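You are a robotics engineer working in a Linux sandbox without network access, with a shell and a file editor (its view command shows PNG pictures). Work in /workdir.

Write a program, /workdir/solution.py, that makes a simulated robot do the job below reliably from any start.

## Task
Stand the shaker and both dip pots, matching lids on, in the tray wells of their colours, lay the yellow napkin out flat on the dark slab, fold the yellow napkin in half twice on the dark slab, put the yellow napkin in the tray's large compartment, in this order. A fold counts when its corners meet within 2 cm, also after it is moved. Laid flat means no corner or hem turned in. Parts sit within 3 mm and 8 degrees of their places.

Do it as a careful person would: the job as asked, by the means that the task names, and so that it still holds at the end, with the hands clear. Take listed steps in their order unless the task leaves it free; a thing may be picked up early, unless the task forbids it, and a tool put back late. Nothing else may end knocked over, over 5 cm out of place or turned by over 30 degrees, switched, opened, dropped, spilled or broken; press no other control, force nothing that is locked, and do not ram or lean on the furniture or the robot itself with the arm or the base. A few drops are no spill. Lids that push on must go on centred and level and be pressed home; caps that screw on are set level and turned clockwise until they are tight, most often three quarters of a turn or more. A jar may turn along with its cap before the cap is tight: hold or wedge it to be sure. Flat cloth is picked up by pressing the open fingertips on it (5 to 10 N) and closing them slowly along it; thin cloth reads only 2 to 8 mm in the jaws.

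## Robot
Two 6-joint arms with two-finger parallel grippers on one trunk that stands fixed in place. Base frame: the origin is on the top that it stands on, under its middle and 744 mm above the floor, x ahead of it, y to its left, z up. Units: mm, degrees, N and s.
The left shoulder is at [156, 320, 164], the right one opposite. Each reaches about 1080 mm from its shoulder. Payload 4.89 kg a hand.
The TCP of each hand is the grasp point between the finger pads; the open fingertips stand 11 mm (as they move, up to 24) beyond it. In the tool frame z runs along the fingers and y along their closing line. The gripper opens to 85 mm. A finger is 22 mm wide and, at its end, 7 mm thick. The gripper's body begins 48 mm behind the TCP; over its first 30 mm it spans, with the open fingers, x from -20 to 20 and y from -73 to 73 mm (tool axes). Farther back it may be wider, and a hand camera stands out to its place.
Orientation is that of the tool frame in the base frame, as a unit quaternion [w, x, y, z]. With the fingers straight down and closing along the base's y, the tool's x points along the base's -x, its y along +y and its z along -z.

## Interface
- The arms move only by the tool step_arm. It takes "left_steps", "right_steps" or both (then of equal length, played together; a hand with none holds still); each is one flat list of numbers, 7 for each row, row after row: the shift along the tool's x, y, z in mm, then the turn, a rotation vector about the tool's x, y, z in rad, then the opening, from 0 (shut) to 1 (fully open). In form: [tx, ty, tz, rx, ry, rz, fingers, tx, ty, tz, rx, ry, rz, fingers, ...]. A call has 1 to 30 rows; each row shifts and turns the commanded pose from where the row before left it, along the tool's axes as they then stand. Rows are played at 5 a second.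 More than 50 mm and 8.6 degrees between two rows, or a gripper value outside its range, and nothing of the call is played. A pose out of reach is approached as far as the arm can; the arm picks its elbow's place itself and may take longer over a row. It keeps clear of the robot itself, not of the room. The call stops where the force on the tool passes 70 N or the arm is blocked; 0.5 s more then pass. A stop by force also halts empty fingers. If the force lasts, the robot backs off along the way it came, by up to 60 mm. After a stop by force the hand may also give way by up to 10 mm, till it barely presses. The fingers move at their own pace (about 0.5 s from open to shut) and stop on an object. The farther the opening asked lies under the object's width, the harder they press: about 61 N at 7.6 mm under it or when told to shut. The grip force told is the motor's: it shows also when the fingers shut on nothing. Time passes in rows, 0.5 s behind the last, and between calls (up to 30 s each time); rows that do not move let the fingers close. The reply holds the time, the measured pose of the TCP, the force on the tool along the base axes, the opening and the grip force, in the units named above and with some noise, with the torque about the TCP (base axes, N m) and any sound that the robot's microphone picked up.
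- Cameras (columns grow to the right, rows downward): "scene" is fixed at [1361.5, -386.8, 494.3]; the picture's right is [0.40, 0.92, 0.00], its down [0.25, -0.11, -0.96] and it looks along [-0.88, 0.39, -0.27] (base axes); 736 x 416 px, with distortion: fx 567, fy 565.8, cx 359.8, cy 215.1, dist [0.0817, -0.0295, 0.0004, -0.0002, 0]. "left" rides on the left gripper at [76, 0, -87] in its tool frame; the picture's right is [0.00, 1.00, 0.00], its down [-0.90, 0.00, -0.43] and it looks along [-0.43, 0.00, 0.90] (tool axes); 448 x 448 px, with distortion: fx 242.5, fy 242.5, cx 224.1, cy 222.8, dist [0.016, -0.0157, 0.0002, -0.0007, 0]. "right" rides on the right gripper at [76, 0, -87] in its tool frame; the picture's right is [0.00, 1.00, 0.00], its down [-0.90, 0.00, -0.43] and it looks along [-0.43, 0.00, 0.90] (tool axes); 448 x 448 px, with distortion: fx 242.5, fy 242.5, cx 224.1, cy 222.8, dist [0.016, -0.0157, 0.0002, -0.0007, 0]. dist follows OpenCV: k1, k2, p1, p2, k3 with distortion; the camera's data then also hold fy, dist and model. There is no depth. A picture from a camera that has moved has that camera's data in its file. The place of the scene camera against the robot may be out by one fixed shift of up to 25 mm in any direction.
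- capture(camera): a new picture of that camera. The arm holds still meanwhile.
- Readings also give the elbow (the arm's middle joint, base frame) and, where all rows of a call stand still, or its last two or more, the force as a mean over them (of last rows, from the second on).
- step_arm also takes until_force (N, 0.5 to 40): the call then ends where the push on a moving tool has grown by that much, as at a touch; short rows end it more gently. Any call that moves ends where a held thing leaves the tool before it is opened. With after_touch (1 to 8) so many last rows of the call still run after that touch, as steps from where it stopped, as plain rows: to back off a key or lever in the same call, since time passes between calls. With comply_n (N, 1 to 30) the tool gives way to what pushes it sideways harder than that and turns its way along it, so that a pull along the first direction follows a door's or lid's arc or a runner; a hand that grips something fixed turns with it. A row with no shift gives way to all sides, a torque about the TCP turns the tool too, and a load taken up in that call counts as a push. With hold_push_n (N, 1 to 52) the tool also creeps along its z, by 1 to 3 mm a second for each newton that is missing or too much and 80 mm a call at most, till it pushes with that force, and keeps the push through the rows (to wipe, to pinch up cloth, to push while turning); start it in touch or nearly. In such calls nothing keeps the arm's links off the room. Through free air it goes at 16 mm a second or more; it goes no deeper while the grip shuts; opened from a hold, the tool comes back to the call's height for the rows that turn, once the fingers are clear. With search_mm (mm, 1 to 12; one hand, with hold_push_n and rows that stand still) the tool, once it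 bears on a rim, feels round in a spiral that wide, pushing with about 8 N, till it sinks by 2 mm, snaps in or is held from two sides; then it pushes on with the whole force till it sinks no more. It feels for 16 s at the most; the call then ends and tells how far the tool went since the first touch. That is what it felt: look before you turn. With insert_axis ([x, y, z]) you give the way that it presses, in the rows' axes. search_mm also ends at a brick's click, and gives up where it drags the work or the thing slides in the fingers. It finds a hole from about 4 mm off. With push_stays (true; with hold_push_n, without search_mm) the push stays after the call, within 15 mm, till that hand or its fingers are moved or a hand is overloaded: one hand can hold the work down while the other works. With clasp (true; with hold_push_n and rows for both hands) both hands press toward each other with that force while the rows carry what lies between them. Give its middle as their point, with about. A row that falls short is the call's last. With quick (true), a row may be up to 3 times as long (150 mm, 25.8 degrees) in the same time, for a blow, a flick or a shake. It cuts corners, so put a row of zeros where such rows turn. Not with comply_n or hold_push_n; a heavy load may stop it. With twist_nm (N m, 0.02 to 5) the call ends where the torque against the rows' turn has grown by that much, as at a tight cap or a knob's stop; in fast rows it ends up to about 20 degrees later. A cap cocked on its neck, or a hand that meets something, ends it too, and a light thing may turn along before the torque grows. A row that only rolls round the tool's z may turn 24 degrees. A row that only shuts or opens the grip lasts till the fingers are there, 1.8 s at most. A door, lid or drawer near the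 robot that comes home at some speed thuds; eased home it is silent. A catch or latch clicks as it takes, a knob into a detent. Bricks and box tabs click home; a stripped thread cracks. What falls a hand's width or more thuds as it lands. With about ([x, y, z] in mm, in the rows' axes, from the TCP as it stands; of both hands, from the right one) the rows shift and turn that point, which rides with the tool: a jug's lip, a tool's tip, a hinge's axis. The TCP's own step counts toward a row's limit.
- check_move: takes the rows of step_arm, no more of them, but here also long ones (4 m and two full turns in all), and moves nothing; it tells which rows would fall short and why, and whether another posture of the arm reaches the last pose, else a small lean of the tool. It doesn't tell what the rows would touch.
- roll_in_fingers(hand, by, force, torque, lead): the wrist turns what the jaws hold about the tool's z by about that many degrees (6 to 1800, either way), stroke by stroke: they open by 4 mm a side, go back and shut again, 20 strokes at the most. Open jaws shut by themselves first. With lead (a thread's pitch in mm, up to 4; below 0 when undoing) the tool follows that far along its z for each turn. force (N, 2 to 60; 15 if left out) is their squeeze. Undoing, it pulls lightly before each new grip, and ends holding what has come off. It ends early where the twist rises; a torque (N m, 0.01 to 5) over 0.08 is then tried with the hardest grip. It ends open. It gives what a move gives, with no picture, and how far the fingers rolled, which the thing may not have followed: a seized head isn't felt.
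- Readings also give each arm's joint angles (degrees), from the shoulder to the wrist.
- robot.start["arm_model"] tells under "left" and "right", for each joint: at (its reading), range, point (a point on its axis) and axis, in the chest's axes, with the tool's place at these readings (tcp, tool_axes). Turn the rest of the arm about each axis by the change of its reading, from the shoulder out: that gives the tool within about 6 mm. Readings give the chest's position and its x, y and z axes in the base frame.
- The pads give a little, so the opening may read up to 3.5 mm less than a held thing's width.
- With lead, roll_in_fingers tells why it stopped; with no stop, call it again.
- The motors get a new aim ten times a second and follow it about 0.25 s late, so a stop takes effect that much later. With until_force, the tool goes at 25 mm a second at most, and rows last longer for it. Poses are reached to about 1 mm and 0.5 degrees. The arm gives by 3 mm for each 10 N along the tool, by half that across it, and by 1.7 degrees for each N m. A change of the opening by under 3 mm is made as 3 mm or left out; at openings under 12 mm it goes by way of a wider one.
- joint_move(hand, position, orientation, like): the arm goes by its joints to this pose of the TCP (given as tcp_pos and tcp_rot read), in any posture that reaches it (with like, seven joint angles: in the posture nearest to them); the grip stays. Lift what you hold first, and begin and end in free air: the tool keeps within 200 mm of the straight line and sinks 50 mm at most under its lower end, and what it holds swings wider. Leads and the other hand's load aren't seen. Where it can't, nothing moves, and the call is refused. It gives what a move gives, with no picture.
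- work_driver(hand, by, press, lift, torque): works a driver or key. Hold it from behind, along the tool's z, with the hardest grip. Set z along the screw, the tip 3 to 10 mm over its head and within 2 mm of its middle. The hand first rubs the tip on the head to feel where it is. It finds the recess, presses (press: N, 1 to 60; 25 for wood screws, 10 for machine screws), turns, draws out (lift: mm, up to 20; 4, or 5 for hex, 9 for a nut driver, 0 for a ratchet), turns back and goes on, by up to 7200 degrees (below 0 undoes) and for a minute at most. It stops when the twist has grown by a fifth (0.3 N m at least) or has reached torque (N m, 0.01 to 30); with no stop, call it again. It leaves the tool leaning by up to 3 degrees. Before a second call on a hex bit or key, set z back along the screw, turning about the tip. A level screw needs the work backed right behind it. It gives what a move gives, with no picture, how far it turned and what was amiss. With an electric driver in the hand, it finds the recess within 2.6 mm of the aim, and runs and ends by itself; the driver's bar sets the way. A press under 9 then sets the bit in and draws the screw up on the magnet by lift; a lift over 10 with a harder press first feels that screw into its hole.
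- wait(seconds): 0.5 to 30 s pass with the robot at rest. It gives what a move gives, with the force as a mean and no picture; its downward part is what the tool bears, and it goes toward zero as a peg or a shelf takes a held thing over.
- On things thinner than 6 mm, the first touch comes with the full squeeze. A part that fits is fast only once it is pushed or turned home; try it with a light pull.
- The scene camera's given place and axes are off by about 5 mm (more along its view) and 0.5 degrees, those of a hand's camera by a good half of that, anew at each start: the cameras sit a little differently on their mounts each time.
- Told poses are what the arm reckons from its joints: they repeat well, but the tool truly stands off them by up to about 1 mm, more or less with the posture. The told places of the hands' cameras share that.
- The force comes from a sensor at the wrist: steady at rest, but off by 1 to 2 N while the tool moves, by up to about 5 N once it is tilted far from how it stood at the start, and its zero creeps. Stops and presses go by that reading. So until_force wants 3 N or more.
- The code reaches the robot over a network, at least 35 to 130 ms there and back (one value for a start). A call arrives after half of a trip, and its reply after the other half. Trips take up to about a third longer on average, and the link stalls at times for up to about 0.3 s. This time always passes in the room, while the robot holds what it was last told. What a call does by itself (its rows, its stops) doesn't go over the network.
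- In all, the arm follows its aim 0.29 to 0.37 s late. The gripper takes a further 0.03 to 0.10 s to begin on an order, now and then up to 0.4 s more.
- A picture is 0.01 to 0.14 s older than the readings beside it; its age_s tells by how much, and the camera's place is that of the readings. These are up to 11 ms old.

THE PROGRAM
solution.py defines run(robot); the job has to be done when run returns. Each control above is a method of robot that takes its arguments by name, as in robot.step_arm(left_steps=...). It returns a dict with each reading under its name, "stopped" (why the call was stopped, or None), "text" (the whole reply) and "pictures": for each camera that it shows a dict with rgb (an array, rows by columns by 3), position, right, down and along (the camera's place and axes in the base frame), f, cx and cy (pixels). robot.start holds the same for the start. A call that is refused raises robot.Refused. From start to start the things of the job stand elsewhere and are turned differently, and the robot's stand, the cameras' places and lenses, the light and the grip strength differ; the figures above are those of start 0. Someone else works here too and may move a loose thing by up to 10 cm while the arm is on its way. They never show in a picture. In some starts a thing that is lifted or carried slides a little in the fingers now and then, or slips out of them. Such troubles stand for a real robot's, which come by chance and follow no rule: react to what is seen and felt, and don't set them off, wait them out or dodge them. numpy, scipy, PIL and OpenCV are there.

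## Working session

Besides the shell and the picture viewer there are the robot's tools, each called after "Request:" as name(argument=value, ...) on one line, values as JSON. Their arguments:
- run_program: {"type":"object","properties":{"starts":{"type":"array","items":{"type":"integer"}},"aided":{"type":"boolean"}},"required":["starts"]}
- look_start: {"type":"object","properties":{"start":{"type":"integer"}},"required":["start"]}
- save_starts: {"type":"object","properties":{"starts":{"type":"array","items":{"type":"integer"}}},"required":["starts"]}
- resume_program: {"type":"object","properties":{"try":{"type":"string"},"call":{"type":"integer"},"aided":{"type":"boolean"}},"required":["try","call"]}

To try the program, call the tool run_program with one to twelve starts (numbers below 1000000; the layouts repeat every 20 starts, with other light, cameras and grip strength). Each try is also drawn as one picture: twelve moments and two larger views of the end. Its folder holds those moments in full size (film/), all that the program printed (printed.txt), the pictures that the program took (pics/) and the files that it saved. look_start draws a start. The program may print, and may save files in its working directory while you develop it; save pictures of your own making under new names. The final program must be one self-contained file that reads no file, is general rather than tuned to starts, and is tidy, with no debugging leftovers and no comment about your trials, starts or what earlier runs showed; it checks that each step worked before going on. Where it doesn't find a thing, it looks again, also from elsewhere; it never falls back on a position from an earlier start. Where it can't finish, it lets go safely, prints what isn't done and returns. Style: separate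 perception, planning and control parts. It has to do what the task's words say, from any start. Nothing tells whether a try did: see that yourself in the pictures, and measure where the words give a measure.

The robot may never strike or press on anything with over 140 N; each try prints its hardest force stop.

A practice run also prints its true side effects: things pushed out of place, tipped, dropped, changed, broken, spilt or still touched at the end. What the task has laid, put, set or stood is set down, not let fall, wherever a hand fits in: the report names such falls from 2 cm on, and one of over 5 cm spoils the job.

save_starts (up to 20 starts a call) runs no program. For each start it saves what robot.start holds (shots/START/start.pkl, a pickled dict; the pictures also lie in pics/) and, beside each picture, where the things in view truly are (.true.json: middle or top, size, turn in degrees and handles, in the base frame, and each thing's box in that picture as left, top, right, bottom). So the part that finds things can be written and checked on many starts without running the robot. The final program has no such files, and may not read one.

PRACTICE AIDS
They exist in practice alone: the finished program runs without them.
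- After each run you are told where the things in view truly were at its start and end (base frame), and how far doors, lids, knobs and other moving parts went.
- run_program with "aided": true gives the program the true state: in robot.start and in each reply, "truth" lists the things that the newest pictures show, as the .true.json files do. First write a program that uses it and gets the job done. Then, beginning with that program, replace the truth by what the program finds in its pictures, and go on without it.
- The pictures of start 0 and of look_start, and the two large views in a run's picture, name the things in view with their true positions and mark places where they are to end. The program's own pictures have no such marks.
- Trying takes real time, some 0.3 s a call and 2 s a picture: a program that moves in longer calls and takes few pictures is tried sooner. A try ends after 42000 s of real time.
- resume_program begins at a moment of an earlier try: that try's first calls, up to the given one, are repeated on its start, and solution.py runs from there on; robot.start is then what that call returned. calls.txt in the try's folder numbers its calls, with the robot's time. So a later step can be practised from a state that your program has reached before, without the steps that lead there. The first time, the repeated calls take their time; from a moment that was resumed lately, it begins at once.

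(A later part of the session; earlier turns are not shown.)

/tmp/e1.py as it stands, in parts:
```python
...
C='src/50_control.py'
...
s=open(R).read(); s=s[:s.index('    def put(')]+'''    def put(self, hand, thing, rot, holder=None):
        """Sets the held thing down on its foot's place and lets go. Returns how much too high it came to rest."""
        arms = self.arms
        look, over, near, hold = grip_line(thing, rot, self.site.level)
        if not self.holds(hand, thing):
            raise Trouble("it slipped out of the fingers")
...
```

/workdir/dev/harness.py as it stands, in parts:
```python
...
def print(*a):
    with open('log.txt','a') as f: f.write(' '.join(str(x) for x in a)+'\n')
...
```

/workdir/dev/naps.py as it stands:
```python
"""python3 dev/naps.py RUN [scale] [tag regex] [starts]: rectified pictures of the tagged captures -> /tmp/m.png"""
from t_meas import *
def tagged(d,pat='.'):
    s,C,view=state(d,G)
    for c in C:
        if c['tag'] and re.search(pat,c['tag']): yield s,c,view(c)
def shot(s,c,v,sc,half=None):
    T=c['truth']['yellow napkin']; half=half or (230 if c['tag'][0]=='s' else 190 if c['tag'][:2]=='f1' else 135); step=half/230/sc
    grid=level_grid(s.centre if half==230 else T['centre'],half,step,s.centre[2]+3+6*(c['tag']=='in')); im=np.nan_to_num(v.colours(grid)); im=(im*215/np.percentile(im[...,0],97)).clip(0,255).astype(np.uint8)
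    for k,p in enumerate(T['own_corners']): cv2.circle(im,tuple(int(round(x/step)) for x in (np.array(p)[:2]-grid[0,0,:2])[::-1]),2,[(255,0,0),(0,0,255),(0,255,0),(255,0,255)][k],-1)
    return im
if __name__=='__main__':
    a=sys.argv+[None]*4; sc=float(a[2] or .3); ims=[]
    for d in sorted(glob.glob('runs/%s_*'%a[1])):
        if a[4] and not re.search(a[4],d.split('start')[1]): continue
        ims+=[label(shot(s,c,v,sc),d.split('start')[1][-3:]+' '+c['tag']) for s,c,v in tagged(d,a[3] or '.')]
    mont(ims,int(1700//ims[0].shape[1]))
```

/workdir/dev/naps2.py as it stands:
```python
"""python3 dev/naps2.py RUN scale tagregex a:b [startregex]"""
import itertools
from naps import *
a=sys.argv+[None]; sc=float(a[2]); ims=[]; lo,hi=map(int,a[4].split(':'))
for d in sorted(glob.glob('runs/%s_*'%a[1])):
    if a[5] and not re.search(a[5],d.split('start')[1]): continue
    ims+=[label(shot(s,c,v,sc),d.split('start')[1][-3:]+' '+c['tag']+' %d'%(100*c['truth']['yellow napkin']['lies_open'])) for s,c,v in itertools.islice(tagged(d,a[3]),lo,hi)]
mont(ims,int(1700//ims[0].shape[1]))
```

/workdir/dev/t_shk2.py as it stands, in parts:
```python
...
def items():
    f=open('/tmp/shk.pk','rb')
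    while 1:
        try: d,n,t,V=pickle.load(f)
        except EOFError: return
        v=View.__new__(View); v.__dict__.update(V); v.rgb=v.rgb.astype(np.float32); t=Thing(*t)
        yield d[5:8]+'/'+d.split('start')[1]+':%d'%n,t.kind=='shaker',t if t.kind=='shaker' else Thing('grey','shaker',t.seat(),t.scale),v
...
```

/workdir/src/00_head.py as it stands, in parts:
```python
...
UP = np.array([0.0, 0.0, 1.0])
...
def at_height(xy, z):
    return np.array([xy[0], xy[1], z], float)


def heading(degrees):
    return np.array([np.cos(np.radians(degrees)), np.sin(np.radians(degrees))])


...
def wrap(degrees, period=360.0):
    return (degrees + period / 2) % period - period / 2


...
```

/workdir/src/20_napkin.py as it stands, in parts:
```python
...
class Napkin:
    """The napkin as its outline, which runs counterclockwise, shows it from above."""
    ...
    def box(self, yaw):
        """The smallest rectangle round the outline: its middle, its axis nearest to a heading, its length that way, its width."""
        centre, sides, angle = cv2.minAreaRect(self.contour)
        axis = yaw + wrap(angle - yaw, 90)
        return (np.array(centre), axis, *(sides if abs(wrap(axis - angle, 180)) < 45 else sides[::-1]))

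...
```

Request:
run_program(starts=[5368,5324,5635,5118,5656,5131,5074,5738,5410,5040,5542,5853], aided=true)

```text
start 5368: the program ran to its end; ended at 2475 s after 1172 calls; force stops 0; side effects: none; picture: runs/046_start5368/film.png
truly, at the start (base frame, mm): bamboo tasting tray middle [325.0, 463.0, 6.0], turned 74.0 degrees; salsa pot middle [343.0, -161.0, 17.0], turned 150.0 degrees; salsa pot lid middle [449.0, -137.0, 9.0], turned -31.0 degrees; guacamole pot middle [418.0, -297.0, 17.0], turned -87.0 degrees; guacamole pot lid middle [231.0, -295.0, 9.0], turned 124.0 degrees; pepper shaker middle [242.0, -121.0, 26.0], turned -90.0 degrees; yellow napkin middle [215.0, 146.0, 1.0], its own corners [[201.0, 247.0, -3.0], [324.0, 317.0, -4.0], [272.0, 211.0, -2.0], [199.0, -32.0, -3.0]], 43% lying open; dark slab top [298.0, 112.0, -4.0], turned -92.0 degrees; tray's large compartment top [368.0, 451.0, 2.0], turned 74.0 degrees
truly, at the end (base frame, mm): bamboo tasting tray middle [323.0, 463.0, 6.0], turned 74.0 degrees; salsa pot middle [188.0, 420.0, 23.0], turned 150.0 degrees; salsa pot lid middle [187.0, 419.0, 50.0], turned -1.0 degrees; guacamole pot middle [230.0, 569.0, 23.0], turned 83.0 degrees; guacamole pot lid middle [230.0, 568.0, 50.0], turned 134.0 degrees; pepper shaker middle [209.0, 495.0, 32.0], turned -170.0 degrees; yellow napkin middle [392.0, 81.0, -3.0], its own corners [[234.0, 247.0, -4.0], [558.0, 229.0, -4.0], [541.0, -74.0, -21.0], [259.0, -41.0, -4.0]], 95% lying open; dark slab top [298.0, 112.0, -4.0], turned -92.0 degrees; tray's large compartment top [366.0, 451.0, 2.0], turned 74.0 degrees

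start 5324: the program ran to its end; ended at 2394 s after 1143 calls; force stops 0; side effects: none; picture: runs/046_start5324/film.png
truly, at the start (base frame, mm): bamboo tasting tray middle [379.0, 457.0, 5.0], turned 152.0 degrees; salsa pot middle [67.0, -159.0, 17.0], turned -101.0 degrees; salsa pot lid middle [173.0, -348.0, 9.0], turned -137.0 degrees; guacamole pot middle [434.0, -200.0, 17.0], turned -57.0 degrees; guacamole pot lid middle [344.0, -374.0, 9.0], turned 150.0 degrees; pepper shaker middle [221.0, -188.0, 26.0], turned -128.0 degrees; yellow napkin middle [263.0, 79.0, 1.0], its own corners [[279.0, 180.0, -4.0], [415.0, 213.0, -4.0], [336.0, 127.0, -2.0], [199.0, -89.0, -4.0]], 43% lying open; dark slab top [307.0, 65.0, -5.0], turned -96.0 degrees; tray's large compartment top [400.0, 498.0, 1.0], turned 152.0 degrees
truly, at the end (base frame, mm): bamboo tasting tray middle [379.0, 456.0, 5.0], turned 152.0 degrees; salsa pot middle [394.0, 311.0, 23.0], turned 117.0 degrees; salsa pot lid middle [394.0, 309.0, 51.0], turned 150.0 degrees; guacamole pot middle [252.0, 386.0, 23.0], turned -127.0 degrees; guacamole pot lid middle [252.0, 385.0, 51.0], turned 100.0 degrees; pepper shaker middle [324.0, 349.0, 32.0], turned 122.0 degrees; yellow napkin middle [398.0, 24.0, -3.0], its own corners [[542.0, -157.0, -4.0], [574.0, 164.0, -8.0], [253.0, 203.0, 0.0], [268.0, -90.0, 19.0]], 97% lying open; dark slab top [307.0, 65.0, -5.0], turned -96.0 degrees; tray's large compartment top [400.0, 497.0, 1.0], turned 152.0 degrees

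start 5635: the program ran to its end; ended at 2497 s after 1264 calls; force stops 0; side effects: none; picture: runs/046_start5635/film.png
truly, at the start (base frame, mm): bamboo tasting tray middle [295.0, 412.0, 1.0], turned -156.0 degrees; salsa pot middle [394.0, -447.0, 12.0], turned 70.0 degrees; salsa pot lid middle [495.0, -461.0, 4.0], turned 96.0 degrees; guacamole pot middle [476.0, -316.0, 12.0], turned -3.0 degrees; guacamole pot lid middle [375.0, -297.0, 4.0], turned 92.0 degrees; pepper shaker middle [245.0, -348.0, 21.0], turned 85.0 degrees; yellow napkin middle [327.0, -14.0, -4.0], its own corners [[315.0, 87.0, -9.0], [439.0, 156.0, -9.0], [386.0, 49.0, -7.0], [308.0, -193.0, -8.0]], 44% lying open; dark slab top [302.0, -7.0, -10.0], turned -84.0 degrees; tray's large compartment top [277.0, 454.0, -4.0], turned -156.0 degrees
truly, at the end (base frame, mm): bamboo tasting tray middle [296.0, 413.0, 1.0], turned -156.0 degrees; salsa pot middle [416.0, 335.0, 18.0], turned -17.0 degrees; salsa pot lid middle [416.0, 335.0, 46.0], turned 108.0 degrees; guacamole pot middle [272.0, 271.0, 18.0], turned 91.0 degrees; guacamole pot lid middle [271.0, 270.0, 46.0], turned -153.0 degrees; pepper shaker middle [345.0, 302.0, 27.0], turned -25.0 degrees; yellow napkin middle [340.0, 7.0, -5.0], its own corners [[142.0, -19.0, -9.0], [321.0, 127.0, -9.0], [381.0, -76.0, -9.0], [387.0, -190.0, -9.0]], 72% lying open; dark slab top [302.0, -7.0, -10.0], turned -84.0 degrees; tray's large compartment top [277.0, 455.0, -4.0], turned -156.0 degrees

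start 5118: the program ran to its end; ended at 2510 s after 1184 calls; force stops 0; side effects: none; picture: runs/046_start5118/film.png
truly, at the start (base frame, mm): bamboo tasting tray middle [356.0, 391.0, 1.0], turned 94.0 degrees; salsa pot middle [229.0, -448.0, 11.0], turned 121.0 degrees; salsa pot lid middle [183.0, -323.0, 4.0], turned 97.0 degrees; guacamole pot middle [460.0, -287.0, 11.0], turned 51.0 degrees; guacamole pot lid middle [235.0, -241.0, 4.0], turned 2.0 degrees; pepper shaker middle [342.0, -363.0, 20.0], turned -177.0 degrees; yellow napkin middle [294.0, 39.0, -4.0], its own corners [[299.0, 141.0, -8.0], [431.0, 189.0, -9.0], [362.0, 92.0, -7.0], [245.0, -135.0, -8.0]], 43% lying open; dark slab top [318.0, 12.0, -9.0], turned -93.0 degrees; tray's large compartment top [400.0, 395.0, -3.0], turned 94.0 degrees
truly, at the end (base frame, mm): bamboo tasting tray middle [356.0, 392.0, 1.0], turned 94.0 degrees; salsa pot middle [246.0, 308.0, 17.0], turned 43.0 degrees; salsa pot lid middle [246.0, 309.0, 45.0], turned 17.0 degrees; guacamole pot middle [236.0, 459.0, 17.0], turned 11.0 degrees; guacamole pot lid middle [235.0, 460.0, 45.0], turned -38.0 degrees; pepper shaker middle [242.0, 383.0, 26.0], turned 62.0 degrees; yellow napkin middle [393.0, -34.0, -1.0], its own corners [[344.0, -139.0, 1.0], [456.0, -126.0, -8.0], [507.0, 106.0, -3.0], [323.0, 0.0, 1.0]], 41% lying open; dark slab top [318.0, 12.0, -9.0], turned -93.0 degrees; tray's large compartment top [400.0, 395.0, -3.0], turned 94.0 degrees

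start 5656: the program ran to its end; ended at 2332 s after 1184 calls; force stops 1, the hardest at 79 N; side effects: none; picture: runs/046_start5656/film.png
truly, at the start (base frame, mm): bamboo tasting tray middle [216.0, 193.0, 7.0], turned -89.0 degrees; salsa pot middle [224.0, -494.0, 19.0], turned 10.0 degrees; salsa pot lid middle [-4.0, -259.0, 11.0], turned 55.0 degrees; guacamole pot middle [274.0, -637.0, 19.0], turned -171.0 degrees; guacamole pot lid middle [379.0, -445.0, 11.0], turned -37.0 degrees; pepper shaker middle [208.0, -389.0, 28.0], turned -48.0 degrees; yellow napkin middle [255.0, -134.0, 2.0], its own corners [[266.0, -33.0, -2.0], [401.0, 8.0, -3.0], [326.0, -85.0, -1.0], [198.0, -305.0, -2.0]], 43% lying open; dark slab top [261.0, -138.0, -3.0], turned -93.0 degrees; tray's large compartment top [169.0, 193.0, 3.0], turned -89.0 degrees; wooden rolling pin middle [-54.0, -961.0, 177.0], turned -85.0 degrees
truly, at the end (base frame, mm): bamboo tasting tray middle [214.0, 194.0, 7.0], turned -89.0 degrees; salsa pot middle [336.0, 276.0, 25.0], turned -70.0 degrees; salsa pot lid middle [337.0, 275.0, 54.0], turned -175.0 degrees; guacamole pot middle [339.0, 115.0, 25.0], turned -170.0 degrees; guacamole pot lid middle [338.0, 115.0, 54.0], turned -17.0 degrees; pepper shaker middle [336.0, 197.0, 34.0], turned -106.0 degrees; yellow napkin middle [355.0, -189.0, -1.0], its own corners [[184.0, -345.0, 0.0], [487.0, -337.0, -16.0], [521.0, -34.0, -9.0], [202.0, -36.0, -3.0]], 93% lying open; dark slab top [261.0, -138.0, -3.0], turned -93.0 degrees; tray's large compartment top [167.0, 193.0, 3.0], turned -89.0 degrees

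start 5131: the program ran to its end; ended at 1866 s after 956 calls; force stops 0; side effects: none; picture: runs/046_start5131/film.png
truly, at the start (base frame, mm): bamboo tasting tray middle [334.0, 465.0, 5.0], turned 174.0 degrees; salsa pot middle [438.0, -195.0, 16.0], turned 172.0 degrees; salsa pot lid middle [189.0, -321.0, 9.0], turned 140.0 degrees; guacamole pot middle [287.0, -283.0, 16.0], turned 73.0 degrees; guacamole pot lid middle [249.0, -433.0, 9.0], turned 157.0 degrees; pepper shaker middle [76.0, -198.0, 25.0], turned 138.0 degrees; yellow napkin middle [251.0, 64.0, 1.0], its own corners [[278.0, 162.0, -3.0], [419.0, 180.0, -4.0], [329.0, 101.0, -2.0], [168.0, -95.0, -3.0]], 43% lying open; dark slab top [282.0, 66.0, -5.0], turned -95.0 degrees; tray's large compartment top [339.0, 507.0, 1.0], turned 174.0 degrees
truly, at the end (base frame, mm): bamboo tasting tray middle [334.0, 464.0, 5.0], turned 174.0 degrees; salsa pot middle [395.0, 342.0, 22.0], turned -48.0 degrees; salsa pot lid middle [394.0, 342.0, 48.0], turned 91.0 degrees; guacamole pot middle [248.0, 358.0, 22.0], turned 64.0 degrees; guacamole pot lid middle [247.0, 358.0, 48.0], turned 97.0 degrees; pepper shaker middle [323.0, 351.0, 30.0], turned 108.0 degrees; yellow napkin middle [348.0, 119.0, 8.0], its own corners [[281.0, -54.0, 9.0], [282.0, 119.0, 6.0], [310.0, 274.0, 5.0], [344.0, 12.0, 0.0]], 32% lying open; dark slab top [282.0, 66.0, -5.0], turned -95.0 degrees; tray's large compartment top [339.0, 507.0, 1.0], turned 174.0 degrees

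start 5074: the program ran to its end; ended at 1647 s after 855 calls; force stops 0; side effects: none; picture: runs/046_start5074/film.png
truly, at the start (base frame, mm): bamboo tasting tray middle [341.0, 461.0, 9.0], turned -35.0 degrees; salsa pot middle [297.0, -421.0, 19.0], turned -149.0 degrees; salsa pot lid middle [479.0, -225.0, 12.0], turned 147.0 degrees; guacamole pot middle [411.0, -441.0, 19.0], turned 160.0 degrees; guacamole pot lid middle [418.0, -335.0, 12.0], turned -110.0 degrees; pepper shaker middle [95.0, -279.0, 27.0], turned -41.0 degrees; yellow napkin middle [295.0, 32.0, 5.0], its own corners [[286.0, 133.0, 1.0], [412.0, 199.0, 0.0], [356.0, 94.0, 2.0], [270.0, -146.0, 1.0]], 44% lying open; dark slab top [331.0, 31.0, -1.0], turned -96.0 degrees; tray's large compartment top [316.0, 428.0, 5.0], turned -35.0 degrees
truly, at the end (base frame, mm): bamboo tasting tray middle [341.0, 462.0, 9.0], turned -36.0 degrees; salsa pot middle [347.0, 592.0, 25.0], turned 139.0 degrees; salsa pot lid middle [347.0, 592.0, 50.0], turned 33.0 degrees; guacamole pot middle [463.0, 509.0, 25.0], turned 79.0 degrees; guacamole pot lid middle [465.0, 510.0, 50.0], turned 160.0 degrees; pepper shaker middle [405.0, 551.0, 33.0], turned 159.0 degrees; yellow napkin middle [426.0, 37.0, 0.0], its own corners [[567.0, -138.0, -16.0], [600.0, 168.0, -3.0], [281.0, 215.0, 3.0], [265.0, -99.0, 8.0]], 96% lying open; dark slab top [331.0, 31.0, -1.0], turned -96.0 degrees; tray's large compartment top [317.0, 428.0, 5.0], turned -36.0 degrees

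start 5738: the program ran to its end; ended at 2584 s after 1202 calls; force stops 0; side effects: none; picture: runs/046_start5738/film.png
truly, at the start (base frame, mm): bamboo tasting tray middle [356.0, 391.0, 1.0], turned 94.0 degrees; salsa pot middle [229.0, -448.0, 11.0], turned 121.0 degrees; salsa pot lid middle [183.0, -323.0, 4.0], turned 97.0 degrees; guacamole pot middle [460.0, -287.0, 11.0], turned 51.0 degrees; guacamole pot lid middle [235.0, -241.0, 4.0], turned 2.0 degrees; pepper shaker middle [342.0, -363.0, 20.0], turned -177.0 degrees; yellow napkin middle [294.0, 39.0, -4.0], its own corners [[299.0, 141.0, -8.0], [431.0, 189.0, -9.0], [362.0, 92.0, -7.0], [245.0, -135.0, -8.0]], 43% lying open; dark slab top [318.0, 12.0, -9.0], turned -93.0 degrees; tray's large compartment top [400.0, 395.0, -3.0], turned 94.0 degrees
truly, at the end (base frame, mm): bamboo tasting tray middle [353.0, 392.0, 1.0], turned 94.0 degrees; salsa pot middle [242.0, 309.0, 17.0], turned 41.0 degrees; salsa pot lid middle [241.0, 309.0, 45.0], turned 47.0 degrees; guacamole pot middle [232.0, 460.0, 17.0], turned 10.0 degrees; guacamole pot lid middle [232.0, 459.0, 45.0], turned -49.0 degrees; pepper shaker middle [238.0, 383.0, 26.0], turned 62.0 degrees; yellow napkin middle [410.0, -18.0, 2.0], its own corners [[481.0, -74.0, -2.0], [467.0, -70.0, 21.0], [484.0, -73.0, 3.0], [482.0, -77.0, 0.0]], 15% lying open; dark slab top [318.0, 12.0, -9.0], turned -93.0 degrees; tray's large compartment top [397.0, 395.0, -3.0], turned 94.0 degrees

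start 5410: the program ran to its end; ended at 2496 s after 1228 calls; force stops 0; side effects: none; picture: runs/046_start5410/film.png
truly, at the start (base frame, mm): bamboo tasting tray middle [306.0, 363.0, 6.0], turned -110.0 degrees; salsa pot middle [396.0, -259.0, 17.0], turned 119.0 degrees; salsa pot lid middle [184.0, -294.0, 10.0], turned 80.0 degrees; guacamole pot middle [274.0, -501.0, 17.0], turned -17.0 degrees; guacamole pot lid middle [94.0, -301.0, 10.0], turned 21.0 degrees; pepper shaker middle [197.0, -217.0, 25.0], turned -144.0 degrees; yellow napkin middle [241.0, 12.0, 2.0], its own corners [[254.0, 113.0, -2.0], [391.0, 150.0, -3.0], [313.0, 59.0, 0.0], [179.0, -157.0, -2.0]], 43% lying open; dark slab top [268.0, 3.0, -3.0], turned -99.0 degrees; tray's large compartment top [266.0, 377.0, 3.0], turned -110.0 degrees
truly, at the end (base frame, mm): bamboo tasting tray middle [306.0, 362.0, 6.0], turned -110.0 degrees; salsa pot middle [435.0, 391.0, 23.0], turned 90.0 degrees; salsa pot lid middle [435.0, 391.0, 49.0], turned -139.0 degrees; guacamole pot middle [384.0, 254.0, 23.0], turned -168.0 degrees; guacamole pot lid middle [383.0, 253.0, 49.0], turned -141.0 degrees; pepper shaker middle [410.0, 324.0, 31.0], turned -174.0 degrees; yellow napkin middle [171.0, -75.0, 8.0], its own corners [[155.0, -280.0, 6.0], [178.0, -145.0, 0.0], [176.0, 147.0, 10.0], [156.0, -88.0, -3.0]], 49% lying open; dark slab top [268.0, 3.0, -3.0], turned -99.0 degrees; tray's large compartment top [266.0, 377.0, 3.0], turned -110.0 degrees

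start 5040: the program ran to its end; ended at 2760 s after 1340 calls; force stops 0; side effects: none; picture: runs/046_start5040/film.png
truly, at the start (base frame, mm): bamboo tasting tray middle [371.0, 497.0, 5.0], turned -59.0 degrees; salsa pot middle [-82.0, -144.0, 16.0], turned 50.0 degrees; salsa pot lid middle [80.0, -99.0, 8.0], turned -134.0 degrees; guacamole pot middle [105.0, -299.0, 16.0], turned -128.0 degrees; guacamole pot lid middle [194.0, -242.0, 8.0], turned -53.0 degrees; pepper shaker middle [-87.0, 60.0, 24.0], turned -142.0 degrees; yellow napkin middle [242.0, 128.0, 1.0], its own corners [[304.0, 209.0, -3.0], [441.0, 174.0, -4.0], [328.0, 133.0, -2.0], [105.0, 13.0, -3.0]], 43% lying open; dark slab top [222.0, 125.0, -4.0], turned -122.0 degrees; tray's large compartment top [335.0, 476.0, 1.0], turned -59.0 degrees
truly, at the end (base frame, mm): bamboo tasting tray middle [372.0, 498.0, 5.0], turned -60.0 degrees; salsa pot middle [430.0, 617.0, 21.0], turned 29.0 degrees; salsa pot lid middle [429.0, 618.0, 47.0], turned -125.0 degrees; guacamole pot middle [505.0, 490.0, 21.0], turned 81.0 degrees; guacamole pot lid middle [505.0, 489.0, 47.0], turned 87.0 degrees; pepper shaker middle [467.0, 554.0, 30.0], turned -161.0 degrees; yellow napkin middle [434.0, 142.0, -2.0], its own corners [[470.0, 54.0, -23.0], [447.0, 17.0, -10.0], [392.0, 48.0, 0.0], [438.0, 198.0, -1.0]], 27% lying open; dark slab top [222.0, 125.0, -4.0], turned -122.0 degrees; tray's large compartment top [335.0, 476.0, 1.0], turned -60.0 degrees

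start 5542: the program ran to its end; ended at 1774 s after 875 calls; force stops 0; side effects: none; picture: runs/046_start5542/film.png
truly, at the start (base frame, mm): bamboo tasting tray middle [295.0, 448.0, 7.0], turned 180.0 degrees; salsa pot middle [378.0, -238.0, 18.0], turned -100.0 degrees; salsa pot lid middle [160.0, -249.0, 11.0], turned -72.0 degrees; guacamole pot middle [115.0, -133.0, 18.0], turned -111.0 degrees; guacamole pot lid middle [216.0, -370.0, 11.0], turned 45.0 degrees; pepper shaker middle [18.0, -190.0, 26.0], turned 72.0 degrees; yellow napkin middle [248.0, 85.0, 4.0], its own corners [[270.0, 184.0, -1.0], [409.0, 209.0, -1.0], [324.0, 126.0, 1.0], [172.0, -79.0, -1.0]], 43% lying open; dark slab top [269.0, 64.0, -2.0], turned -101.0 degrees; tray's large compartment top [296.0, 490.0, 4.0], turned 180.0 degrees
truly, at the end (base frame, mm): bamboo tasting tray middle [295.0, 448.0, 7.0], turned 180.0 degrees; salsa pot middle [368.0, 338.0, 23.0], turned 7.0 degrees; salsa pot lid middle [369.0, 337.0, 49.0], turned 58.0 degrees; guacamole pot middle [222.0, 339.0, 23.0], turned -138.0 degrees; guacamole pot lid middle [221.0, 340.0, 49.0], turned -35.0 degrees; pepper shaker middle [295.0, 338.0, 32.0], turned -78.0 degrees; yellow napkin middle [361.0, 5.0, 1.0], its own corners [[241.0, 192.0, 10.0], [182.0, -89.0, 0.0], [483.0, -172.0, 1.0], [542.0, 112.0, 3.0]], 90% lying open; dark slab top [269.0, 64.0, -2.0], turned -101.0 degrees; tray's large compartment top [296.0, 490.0, 4.0], turned 180.0 degrees

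start 5853: the program ran to its end; ended at 1793 s after 868 calls; force stops 0; side effects: none; picture: runs/046_start5853/film.png
truly, at the start (base frame, mm): bamboo tasting tray middle [364.0, 396.0, 8.0], turned -101.0 degrees; salsa pot middle [449.0, -210.0, 19.0], turned -144.0 degrees; salsa pot lid middle [438.0, -312.0, 12.0], turned 104.0 degrees; guacamole pot middle [206.0, -325.0, 19.0], turned 92.0 degrees; guacamole pot lid middle [338.0, -356.0, 12.0], turned 180.0 degrees; pepper shaker middle [298.0, -211.0, 28.0], turned -28.0 degrees; yellow napkin middle [279.0, 48.0, 4.0], its own corners [[284.0, 149.0, 0.0], [417.0, 197.0, -1.0], [347.0, 100.0, 1.0], [229.0, -125.0, 0.0]], 43% lying open; dark slab top [303.0, 20.0, -1.0], turned -93.0 degrees; tray's large compartment top [321.0, 404.0, 4.0], turned -101.0 degrees
truly, at the end (base frame, mm): bamboo tasting tray middle [364.0, 395.0, 8.0], turned -101.0 degrees; salsa pot middle [493.0, 447.0, 25.0], turned -21.0 degrees; salsa pot lid middle [493.0, 447.0, 52.0], turned -116.0 degrees; guacamole pot middle [464.0, 297.0, 25.0], turned -128.0 degrees; guacamole pot lid middle [463.0, 298.0, 52.0], turned -40.0 degrees; pepper shaker middle [479.0, 373.0, 34.0], turned 81.0 degrees; yellow napkin middle [338.0, -15.0, 1.0], its own corners [[173.0, 146.0, 0.0], [189.0, -170.0, -1.0], [495.0, -167.0, -1.0], [470.0, 123.0, 11.0]], 95% lying open; dark slab top [303.0, 20.0, -1.0], turned -93.0 degrees; tray's large compartment top [321.0, 404.0, 4.0], turned -101.0 degrees
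```

```bash
cd /workdir; cat > dev/an38.py <<'EOF'
"""sequence with spreads"""
import sys,glob,json,numpy as np
m=lambda C:np.linalg.norm(np.array(C)-np.roll(C,1,0),axis=1)
for d in sorted(glob.glob('/workdir/runs/%s_*'%sys.argv[1])):
    out=[]
    for r in map(json.loads,open(d+'/rec.jsonl')):
        t=r['tag']; o=round(100*r['open']); x='' if r.get('held',1) else '!'
        if 'kind' not in r: out.append('-%d'%o)
        elif t=='f1': out.append('F1%s(H%d L%d)%d'%(x,r['var'].get('H',0),r['leans'][1],np.sort(m(r['C1']))[1]))
        elif t=='f2': out.append('F2%s%s(H%d L%d)%d'%(x,'l'*(len(r['holds'])==1),r['var'].get('H',0),r['leans'][1],m(r['C1']).max()))
        elif t=='in': out.append('IN%s(r%d)%d>%d/%d'%(x,abs(r['grasp'].get('roll',0)),m(r['C0']).max(),m(r['C1']).max(),o))
        elif t in('s','st','sh'): out.append({'s':'S','st':'T','sh':'FL'}[t]+x+str(o))
        else: out.append('.')
    print(d[-4:],' '.join(out).replace(' .','.'))
EOF
python3 dev/an38.py 046; grep -h "Trouble" runs/046_*/log.txt | sort | uniq -c | cut -c1-200; grep -h RIGID runs/046_*/log.txt
```

```text
5040 -43 S68. FL95. FL98. FL96. FL99. F1(H18 L-10)67. F2(H23 L-10)71. IN(r0)71>262/24 T36 S47 S74. FL97... F1(H28 L-10)62. F2(H18 L-10)174.............
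5074 -44 S66. FL93. FL99. F1!(H23 L10)319.. F1(H23 L10)222 T40. T35 T38. T35. T33 S44 S75 S91. FL97.
5118 -43 S68. FL97. F1(H18 L25)10. F2(H23 L10)7. IN(r40)9>10/26. IN(r0)15>11/27 T51... S95. FL97. FL96. FL98. F1(H28 L40)22. F2(H18 L25)27. IN(r20)34>29/26. IN(r40)37>35/25 T51 T40. T31 S35 S55. T33 S34 T35 S39 S41
5131 -43 S68. FL96. F1(H23 L25)9. F2(H28 L40)11. IN(r0)10>12/26. IN(r20)12>13/27 T47 S46 T43 S42 T26. T33 S34 T29 S52 T43. T41. T32
5324 -43 S67. FL97. F1(H28 L40)4. F2(H18 L0)15. IN(r20)17>16/27. IN(r40)23>15/27 T65. FL75 S97. FL98. F1(H23 L25)7. F2(H28 L40)7. IN(r0)7>7/25. IN(r20)7>11/26 T40. S40 T41. S64. FL93. FL95. FL95. FL95.
5368 -43. S67. FL94. FL93. FL93. FL93. F1(H23 L40)15. F2(H28 L10)23. IN(r20)36>261/28 T28 T37 S36 T34. S46 S47 S71. FL96. F1(H18 L25)10. F2(H23 L40)18. IN(r40)18>19/25. IN(r0)21>21/22 T54 S66. FL96.
5410 -43 S68. FL97. F1(H23 L40)3. F2(H28 L0)8. IN(r0)11>9/25. IN(r20)12>12/26 T39. T49 S56 S94. FL95. F1(H18 L40)11. F2(H23 L10)13. IN(r40)22>14/27. IN(r0)19>12/27 T41 T37 S!34 T41 T44. T52 S78. FL91. FL95. FL48 T!49
5542 -43 S68. FL94. F1(H23 L25)10. F2(H28 L0)10. IN(r40)16>22/26. IN(r0)23>24/25 T46 S45 T46 S43 T35 S35 T35 S35 T42 S49 S80 S85. FL89.
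5635 -44 S67. FL97. F1(H23 L40)12. F2(H28 L0)23. IN(r0)26>24/25. IN(r20)25>21/25 T66. FL76 S94. FL95. FL96. F1(H18 L40)7. F2(H23 L25)10. IN(r40)12>12/26... IN(r0)12>12/26 T48 S62. FL95. FL96. F1(H28 L40)14. F2l(H18 L40)11. IN(r20)11>10/27. IN(r40)11>11/26 T72
5656 -43 S67. FL97. F1(H23 L10)8. F2(H28 L-10)6. IN(r20)8>6/27. IN(r40)9>8/27 T45 S53 S82. FL96. F1(H18 L10)13. F2(H23 L-10)11. IN(r0)20>16/26. IN(r20)23>19/26 T42 S42 T31. T45 S49 S48 T46 T37 S76 S78 S90. FL93.
5738 -43 S66. FL95. FL98. F1(H28 L25)60. F2(H18 L0)63. IN(r20)62>162/25 T37 S59 S61. FL97. F1(H23 L40)56. F2(H28 L0)66. IN(r40)63>249/27 T45. S80. FL!85.. FL!93.. FL!93.. F1(H18 L40)12. F2(H23 L0)24. IN(r0)29>27/15
5853 -43 S68. FL96. F1(H18 L40)4. F2(H23 L0)11. IN(r20)12>11/25. IN(r40)15>15/26 T47 S48 S51 S53 T47. S46 T39. T31 S73. FL87. FL95
      1 Trouble: a move stopped in row 19 (left hand): the held thing left the tool; the commanded pose is now the measured one.
      1 Trouble: a move stopped in row 3 (left hand): the held thing left the tool; the commanded pose is now the measured one.
      1 Trouble: a move stopped in row 4 (left hand): the held thing left the tool; the commanded pose is now the measured one.
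      1 Trouble: a move with the napkin stopped in row 6 (right hand): the force on the tool passed its limit at 79 N (the readings are from after the stop); the commanded pose is now the measured one
      1 Trouble: no arm reaches both the grey shaker and its place.
      1 Trouble: the fingers didn't get round the red lid.
      3 Trouble: the fingers didn't get round the red pot.
RIGID 1.6/z5/t0 2.3/z5/t0 0.9/z5/t0 1.4/z39/t0 1.0/z39/t0
RIGID 0.6/z6/t0 0.8/z6/t0 0.4/z6/t0 0.0/z39/t0 2.2/z39/t0
RIGID 1.8/z6/t0 0.7/z6/t0 0.8/z6/t0 1.0/z40/t0 1.4/z40/t0
RIGID 0.9/z6/t0 1.4/z6/t0 0.8/z6/t0 1.0/z40/t0 1.0/z40/t0
RIGID 2.1/z6/t0 2.3/z6/t0 0.2/z6/t0 2.0/z43/t0 1.0/z43/t0
RIGID 1.0/z6/t0 2.0/z6/t0 1.1/z6/t0 1.4/z41/t0 0.0/z41/t0
RIGID 0.5/z6/t0 1.1/z6/t0 2.6/z6/t0 0.0/z39/t0 1.4/z39/t0
RIGID 0.5/z6/t0 1.2/z6/t0 1.8/z6/t0 1.4/z39/t0 1.4/z39/t0
RIGID 1.0/z6/t0 0.7/z6/t0 1.3/z6/t0 0.0/z42/t0 1.4/z42/t0
RIGID 1.5/z6/t0 0.4/z6/t0 0.9/z6/t0 1.4/z43/t0 1.0/z43/t0
RIGID 1.1/z6/t0 0.8/z6/t0 0.9/z6/t0 1.0/z40/t0 1.0/z40/t0
RIGID 1.0/z5/t0 0.5/z5/t0 1.6/z5/t0 0.0/z40/t0 1.4/z40/t0
```

```bash
cd /workdir && cat > dev/an39.py <<'EOF'
"""turnovers: moving corners against their partners (x = overshoot, y = outward, z), held / before the pat / after"""
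import sys,glob,json,numpy as np
f=lambda v:'('+','.join('%d'%round(x) for x in v)+')'
L=[]
for d in sorted(glob.glob('/workdir/runs/%s_*'%sys.argv[1])):
    R=list(map(json.loads,open(d+'/rec.jsonl')))
    for i,r in enumerate(R):
        if r['tag']!=sys.argv[2] or 'Cd' not in r: continue
        y=np.radians(r['slab'][1]); ex=-np.array([np.cos(y),np.sin(y),0]); M=np.array([ex,np.cross([0,0,1],ex),[0,0,1]]).T; z=[0,0,r['slab'][0][2]]
        C0,Cd,Cp,C1,P=((np.array(r.get(k,r['C1']))-z)@M for k in('C0','Cd','Cp','C1','Pd')); cen=(np.r_[np.mean(R[i-1]['outline'],0),0]@M)[1]
        o=np.argsort(C0[:,0]); s=''
        if r['tag']=='f2' and max(np.linalg.norm(C0[o[0]]-C0[o[1]]),np.linalg.norm(C0[o[2]]-C0[o[3]]))>35: continue
        for a in sorted(o[:2],key=lambda a:-C0[a,2 if r['tag']=='f2' else 1]):
            b=[k for k in o[2:] if abs(k-a)%2][0]; sg=[1,np.sign(C0[b,1]-cen),1]; B=lambda C:C[b]*[1,1,0]; h=abs(P[:,1]-C0[b,1]).argmin(); hd=list(r['holds'].values())[h]
            s+=' | t%d '%(hd[0]*hd[2]*np.sign(hd[1]))+''.join(f((C[a]-B(C))*sg) for C in(Cd,Cp,C1))+' b%d'%(C1-C0)[b,0]
        L.append((r['leans'][1],'%s H%d L%d F%.0f'%(d[-4:],r['var'].get('H',0),r['leans'][1],np.array(r['Fd'])[:,2].max())+s))
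for l in sorted(L): print(l[1])
EOF
python3 dev/an39.py 046 f1; python3 dev/an39.py 046 f2; python3 dev/naps2.py 046 0.9 '^(f1)$' 0:12 '5040|5074|5738|5118|5368'
```

```text
5040 H18 L-10 F2 | t-30 (-22,-11,40)(32,-23,-2)(32,-23,-2) b-1 | t0 (-31,0,33)(-9,-6,20)(-67,5,1) b0
5040 H28 L-10 F2 | t-30 (-38,-18,49)(-62,-2,0)(-62,-2,0) b0 | t0 (-39,-7,50)(-62,5,2)(-62,5,2) b0
5074 H23 L10 F1 | t0 (-31,-11,36)(-27,-8,19)(-20,-10,11) b7 | t0 (-208,-77,2)(-209,-77,2)(-209,-77,2) b-4
5656 H18 L10 F4 | t-30 (-27,-5,45)(-2,2,5)(-2,2,5) b6 | t0 (-27,-1,34)(-4,1,14)(-5,1,13) b2
5656 H23 L10 F2 | t-30 (-26,-9,47)(2,-5,2)(2,-5,2) b1 | t0 (-27,-4,41)(3,1,9)(3,1,9) b0
5118 H18 L25 F2 | t0 (-9,-2,32)(0,2,10)(0,2,10) b0 | t-15 (-22,-7,38)(-7,-1,11)(-7,-1,11) b4
5131 H23 L25 F0 | t0 (-16,-5,37)(1,-3,3)(1,-3,3) b1 | t-15 (-17,-6,40)(3,-1,9)(3,-1,9) b0
5324 H23 L25 F1 | t0 (-16,-3,35)(-2,1,10)(-3,1,9) b0 | t-30 (-19,-6,43)(-3,-4,6)(-3,-4,6) b5
5368 H18 L25 F1 | t0 (-16,-6,37)(-1,-8,11)(-1,-8,11) b5 | t-30 (-7,-12,37)(6,-4,1)(6,-4,1) b2
5542 H23 L25 F2 | t0 (-15,-11,45)(5,-4,1)(5,-4,1) b0 | t-30 (-24,-6,43)(-8,-3,9)(-8,-3,9) b7
5738 H28 L25 F1 | t-15 (-14,-12,49)(-21,1,9)(-21,1,9) b0 | t-15 (-13,-11,42)(-60,-1,10)(-60,-1,10) b0
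5118 H28 L40 F2 | t-15 (-15,-10,43)(5,-5,3)(5,-5,3) b0 | t0 (-25,-24,34)(-15,-17,7)(-15,-17,3) b8
5324 H28 L40 F2 | t0 (-9,-11,42)(4,-2,1)(4,-2,1) b0 | t-15 (-7,-2,42)(2,3,4)(2,3,4) b0
5368 H23 L40 F1 | t15 (5,-8,18)(14,-5,1)(14,-5,1) b0 | t-30 (8,-9,35)(14,-3,5)(14,-3,5) b0
5410 H18 L40 F2 | t-15 (-12,0,30)(-5,-2,9)(-5,-2,7) b8 | t0 (8,2,29)(9,8,10)(7,7,6) b3
5410 H23 L40 F1 | t0 (-7,-10,37)(2,-3,1)(2,-3,1) b0 | t-15 (-9,-5,36)(-2,0,5)(-2,0,5) b1
5635 H18 L40 F1 | t-15 (-7,-4,28)(2,-2,2)(2,-2,2) b2 | t0 (-2,-4,32)(7,0,8)(7,0,8) b0
5635 H23 L40 F1 | t-15 (-5,-1,34)(8,1,8)(8,1,8) b0 | t0 (-10,1,38)(-1,4,2)(-1,4,2) b5
5635 H28 L40 F1 | t-15 (-12,-9,40)(-1,-2,4)(-1,-2,4) b0 | t0 (-15,-9,38)(-13,-3,6)(-13,-3,6) b7
5738 H18 L40 F-0 | t0 (7,-5,18)(10,-2,8)(11,-2,5) b-14 | t-15 (-27,-2,10)(0,0,13)(3,0,6) b8
5738 H23 L40 F-0 | t0 (-8,6,28)(-16,10,16)(-6,7,14) b2 | t-15 (-2,-5,39)(-56,7,2)(-56,7,2) b5
5853 H18 L40 F2 | t-15 (-4,-13,36)(4,-2,1)(4,-2,1) b1 | t-15 (-8,-4,30)(-1,-1,2)(-1,-1,2) b1
5656 H23 L-10 F0 | t15 (-48,6,46)(2,6,3)(2,6,3) b2 | t15 (-45,6,45)(-3,5,11)(-3,5,11) b0
5656 H28 L-10 F-0 | t15 (-45,2,51)(1,0,6)(1,0,6) b-1 | t15 (-46,2,55)(1,2,7)(1,2,7) b-2
5324 H18 L0 F0 | t30 (-26,-5,44)(12,-8,4)(12,-8,4) b-4 | t30 (-29,-5,42)(5,-7,12)(5,-6,12) b-5
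5410 H28 L0 F1 | t15 (-42,7,50)(5,7,3)(5,7,3) b4 | t15 (-41,3,51)(-1,7,5)(-1,7,5) b2
5542 H28 L0 F1 | t15 (-44,10,52)(3,10,8)(2,10,8) b5 | t15 (-47,0,53)(-7,2,9)(-8,3,8) b4
5635 H28 L0 F1 | t30 (-32,5,44)(2,2,4)(2,2,4) b0 | t30 (-35,19,40)(-12,18,6)(-12,19,6) b0
5738 H23 L0 F-2 | t15 (-31,-1,45)(-5,5,3)(-5,5,3) b0 | t15 (-43,0,28)(-16,-1,19)(-16,-1,19) b0
5853 H23 L0 F2 | t30 (-40,4,47)(8,4,4)(8,4,4) b4 | t30 (-41,1,46)(-4,5,5)(-4,5,5) b2
5118 H23 L10 F1 | t15 (-28,-1,42)(-3,-2,3)(-3,-2,3) b0 | t15 (-27,3,43)(-4,5,4)(-4,5,4) b0
5368 H28 L10 F1 | t30 (-30,-14,42)(13,-2,0)(13,-2,0) b0 | t30 (-28,7,50)(6,18,15)(6,18,15) b0
5410 H23 L10 F-0 | t15 (-41,-5,52)(-1,-4,7)(-1,-4,7) b8 | t15 (-27,8,50)(1,8,3)(1,7,3) b1
5118 H18 L25 F2 | t30 (-8,5,38)(8,8,15)(8,9,14) b1 | t30 (-24,-14,41)(-13,-13,24)(-12,-12,23) b0
5635 H23 L25 F2 | t30 (-14,-2,44)(8,-3,4)(8,-3,4) b0 | t30 (-15,7,44)(0,9,6)(0,9,6) b1
5131 H28 L40 F1 | t30 (-8,-7,46)(11,-5,2)(11,-5,2) b0 | t30 (-12,-5,45)(1,-3,8)(0,-3,8) b0
5324 H28 L40 F2 | t15 (-18,3,40)(-6,5,6)(-6,5,6) b4 | t15 (-14,5,43)(-3,4,7)(-3,4,7) b3
5368 H23 L40 F1 | t15 (-20,3,11)(-9,2,4)(-13,3,2) b2 | t15 (-9,-4,34)(-12,-2,27)(-6,-3,15) b0
5635 H18 L40 F1 | t0 (10,6,12)(10,4,0)(10,4,0) b0 | t0 (4,-8,12)(5,-5,2)(5,-5,2) b-1
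```

View /tmp/m.png

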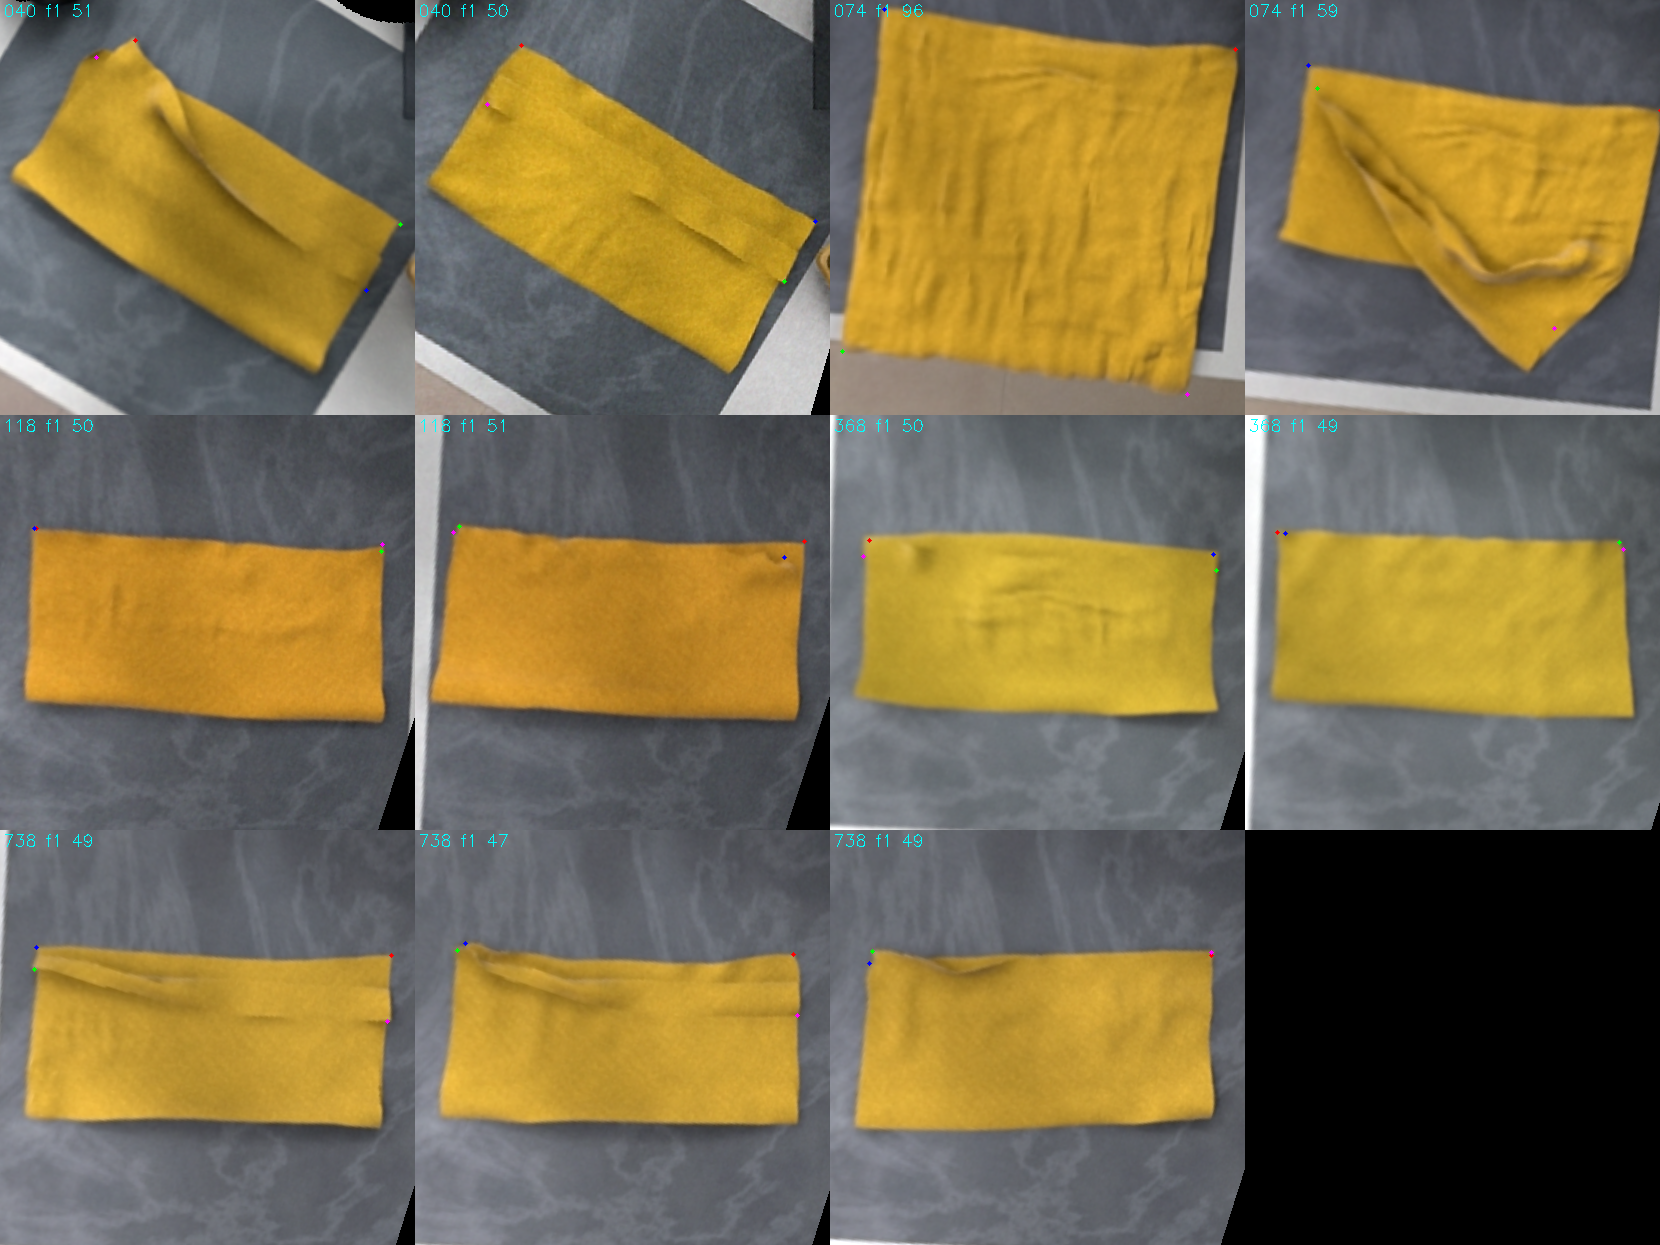

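```bash
cd /workdir && cat > dev/an40.py <<'EOF'
"""fold 2: components of the mean error at the loose corner"""
import sys,glob,json
exec(''.join(open(f).read() for f in sorted(glob.glob('/workdir/src/*.py'))))
def reg(name,y,**X):
    A=np.c_[np.ones(len(y)),*X.values()] if X else np.ones((len(y),1)); w=np.linalg.lstsq(A,y,rcond=None)[0]; e=y-A@w; s=np.sqrt((e**2).sum()/(len(y)-len(w))); se=s*np.sqrt(np.diag(np.linalg.inv(A.T@A)))
    print('  %-14s sd %.1f -> %.1f max %.1f '%(name,np.std(y),s,abs(e).max()),'c %.1f'%w[0],*['%s %.2f±%.2f'%(k,v,q) for k,v,q in zip(X,w[1:],se[1:])])
def tip(O,s,rad):
    P=O*s; return P[np.linalg.norm(P-P[P.sum(1).argmax()],axis=1)<rad].max(0)*s
L=[]
for run in sys.argv[1:]:
  for d in sorted(glob.glob('/workdir/runs/%s_*'%run)):
    try: R=[json.loads(l) for l in open(d+'/rec.jsonl')]
    except: continue
    for i,r in enumerate(R):
        if r['tag']!='f2' or 'Cd' not in r or len(r['holds'])<2 or any(q['tag']=='st' for q in R[:i]): continue
        C0,C1=np.array(r['C0']),np.array(r['C1']); m=np.linalg.norm(C1-C0,axis=1)>150
        if np.linalg.norm(C1-np.roll(C1,1,0),axis=1).max()>40: continue
        O=np.array(R[i-1]['outline']); ex=-at_height(heading(Napkin(O).box(r['slab'][1])[1]),0); ey=np.cross(UP,ex)
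        if (C0.mean(0)[:2]-O.mean(0))@ey[:2]<0: ey=-ey
        M=np.array([ex,ey,UP]).T; z=r['slab'][0][2]*UP; O=O@M[:2,:2]
        C0,C1,Cd,Pd,g,e=((np.array(v)-z)@M for v in(C0,C1,r['Cd'],r['Pd'],r['grasp']['middle'],r['lay']['end'])); h=Pd[:,1].argmax(); P=Pd[h]; hd=list(r['holds'].values())[h]
        G=g+hd[0]*r['grasp']['half']*at_height(heading(r['grasp']['yaw']+90),0)@M; E=e+hd[0]*r['grasp']['half']*at_height(heading(r['lay']['yaw']+90),0)@M
        lean=r['leans'][1]; low=r.get('low') or (r['var']['H']-.2*max(lean,0) if 'H' in r['var'] else 13-.12*abs(lean))
        L.append(dict(name=d[-4:],O=O,n0=C0[m].mean(0),f0=C0[~m].mean(0),nd=Cd[m].mean(0),fd=Cd[~m].mean(0),n1=C1[m].mean(0),f1=C1[~m].mean(0),G=G,E=E,P=P,lean=lean,low=low,tilt=hd[0]*hd[2]*np.sign(hd[1]),gl=r['grasp']['lean'],side=r['side'],F=np.array(r['Fd'])[h,2],dyaw=wrap(r['grasp']['yaw']-180-r['slab'][1])*hd[0]))
V={k:[l[k] for l in L] for k in L[0]}; Os=V.pop('O'); globals().update({k:np.array(v) for k,v in V.items()}); print(len(L)); err=n1-f1
T=lambda s,rad:np.array([tip(O,s,rad) for O in Os])
if __name__=='__main__':
  reg('ey',err[:,1]); reg(' planned',(n0+E-G-f0)[:,1]); reg(' held',(nd-n0-E+G)[:,1],tilt=tilt,z=n0[:,2]); reg(' release',(n1-nd)[:,1],held=(nd-n0-E+G)[:,1],lean=lean); reg(' both',(n1-n0-E+G)[:,1],tilt=tilt,lean=lean,dyaw=dyaw); reg(' base',(f1-f0)[:,1])
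  for rad in(12,20,30,45):
    N,F=T((-1,1),rad),T((1,1),rad); print(rad); reg(' near y',(N-n0)[:,1]); reg(' far y',(F-f0)[:,1]); reg(' y left',(err-(N+E-G-F))[:,1])
    reg(' x left',(err-(G-N)-(P-F))[:,0],lean=lean,low=low,tilt=tilt,short=side-(F-N)[:,0])
EOF
python3 dev/an40.py 037 040 041 042 043 044 046
```

```text
74
  ey             sd 4.9 -> 4.9 max 17.3  c 1.0
   planned       sd 2.9 -> 2.9 max 6.7  c 2.2
   held          sd 2.6 -> 2.4 max 6.8  c 0.4 tilt -0.09±0.04 z 0.19±0.06
   release       sd 2.5 -> 2.2 max 8.3  c -0.0 held -0.44±0.10 lean 0.03±0.02
   both          sd 2.6 -> 2.6 max 10.5  c 0.1 tilt -0.06±0.04 lean 0.01±0.02 dyaw 0.00±22241762753366.02
   base          sd 2.3 -> 2.3 max 11.0  c 0.2
12Traceback (most recent call last):
  File "/workdir/dev/an40.py", line 30, in <module>
    N,F=T((-1,1),rad),T((1,1),rad); print(rad); reg(' near y',(N-n0)[:,1]); reg(' far y',(F-f0)[:,1]); reg(' y left',(err-(N+E-G-F))[:,1])
                                                               ~^~~
ValueError: operands could not be broadcast together with shapes (74,2) (74,3) 
```

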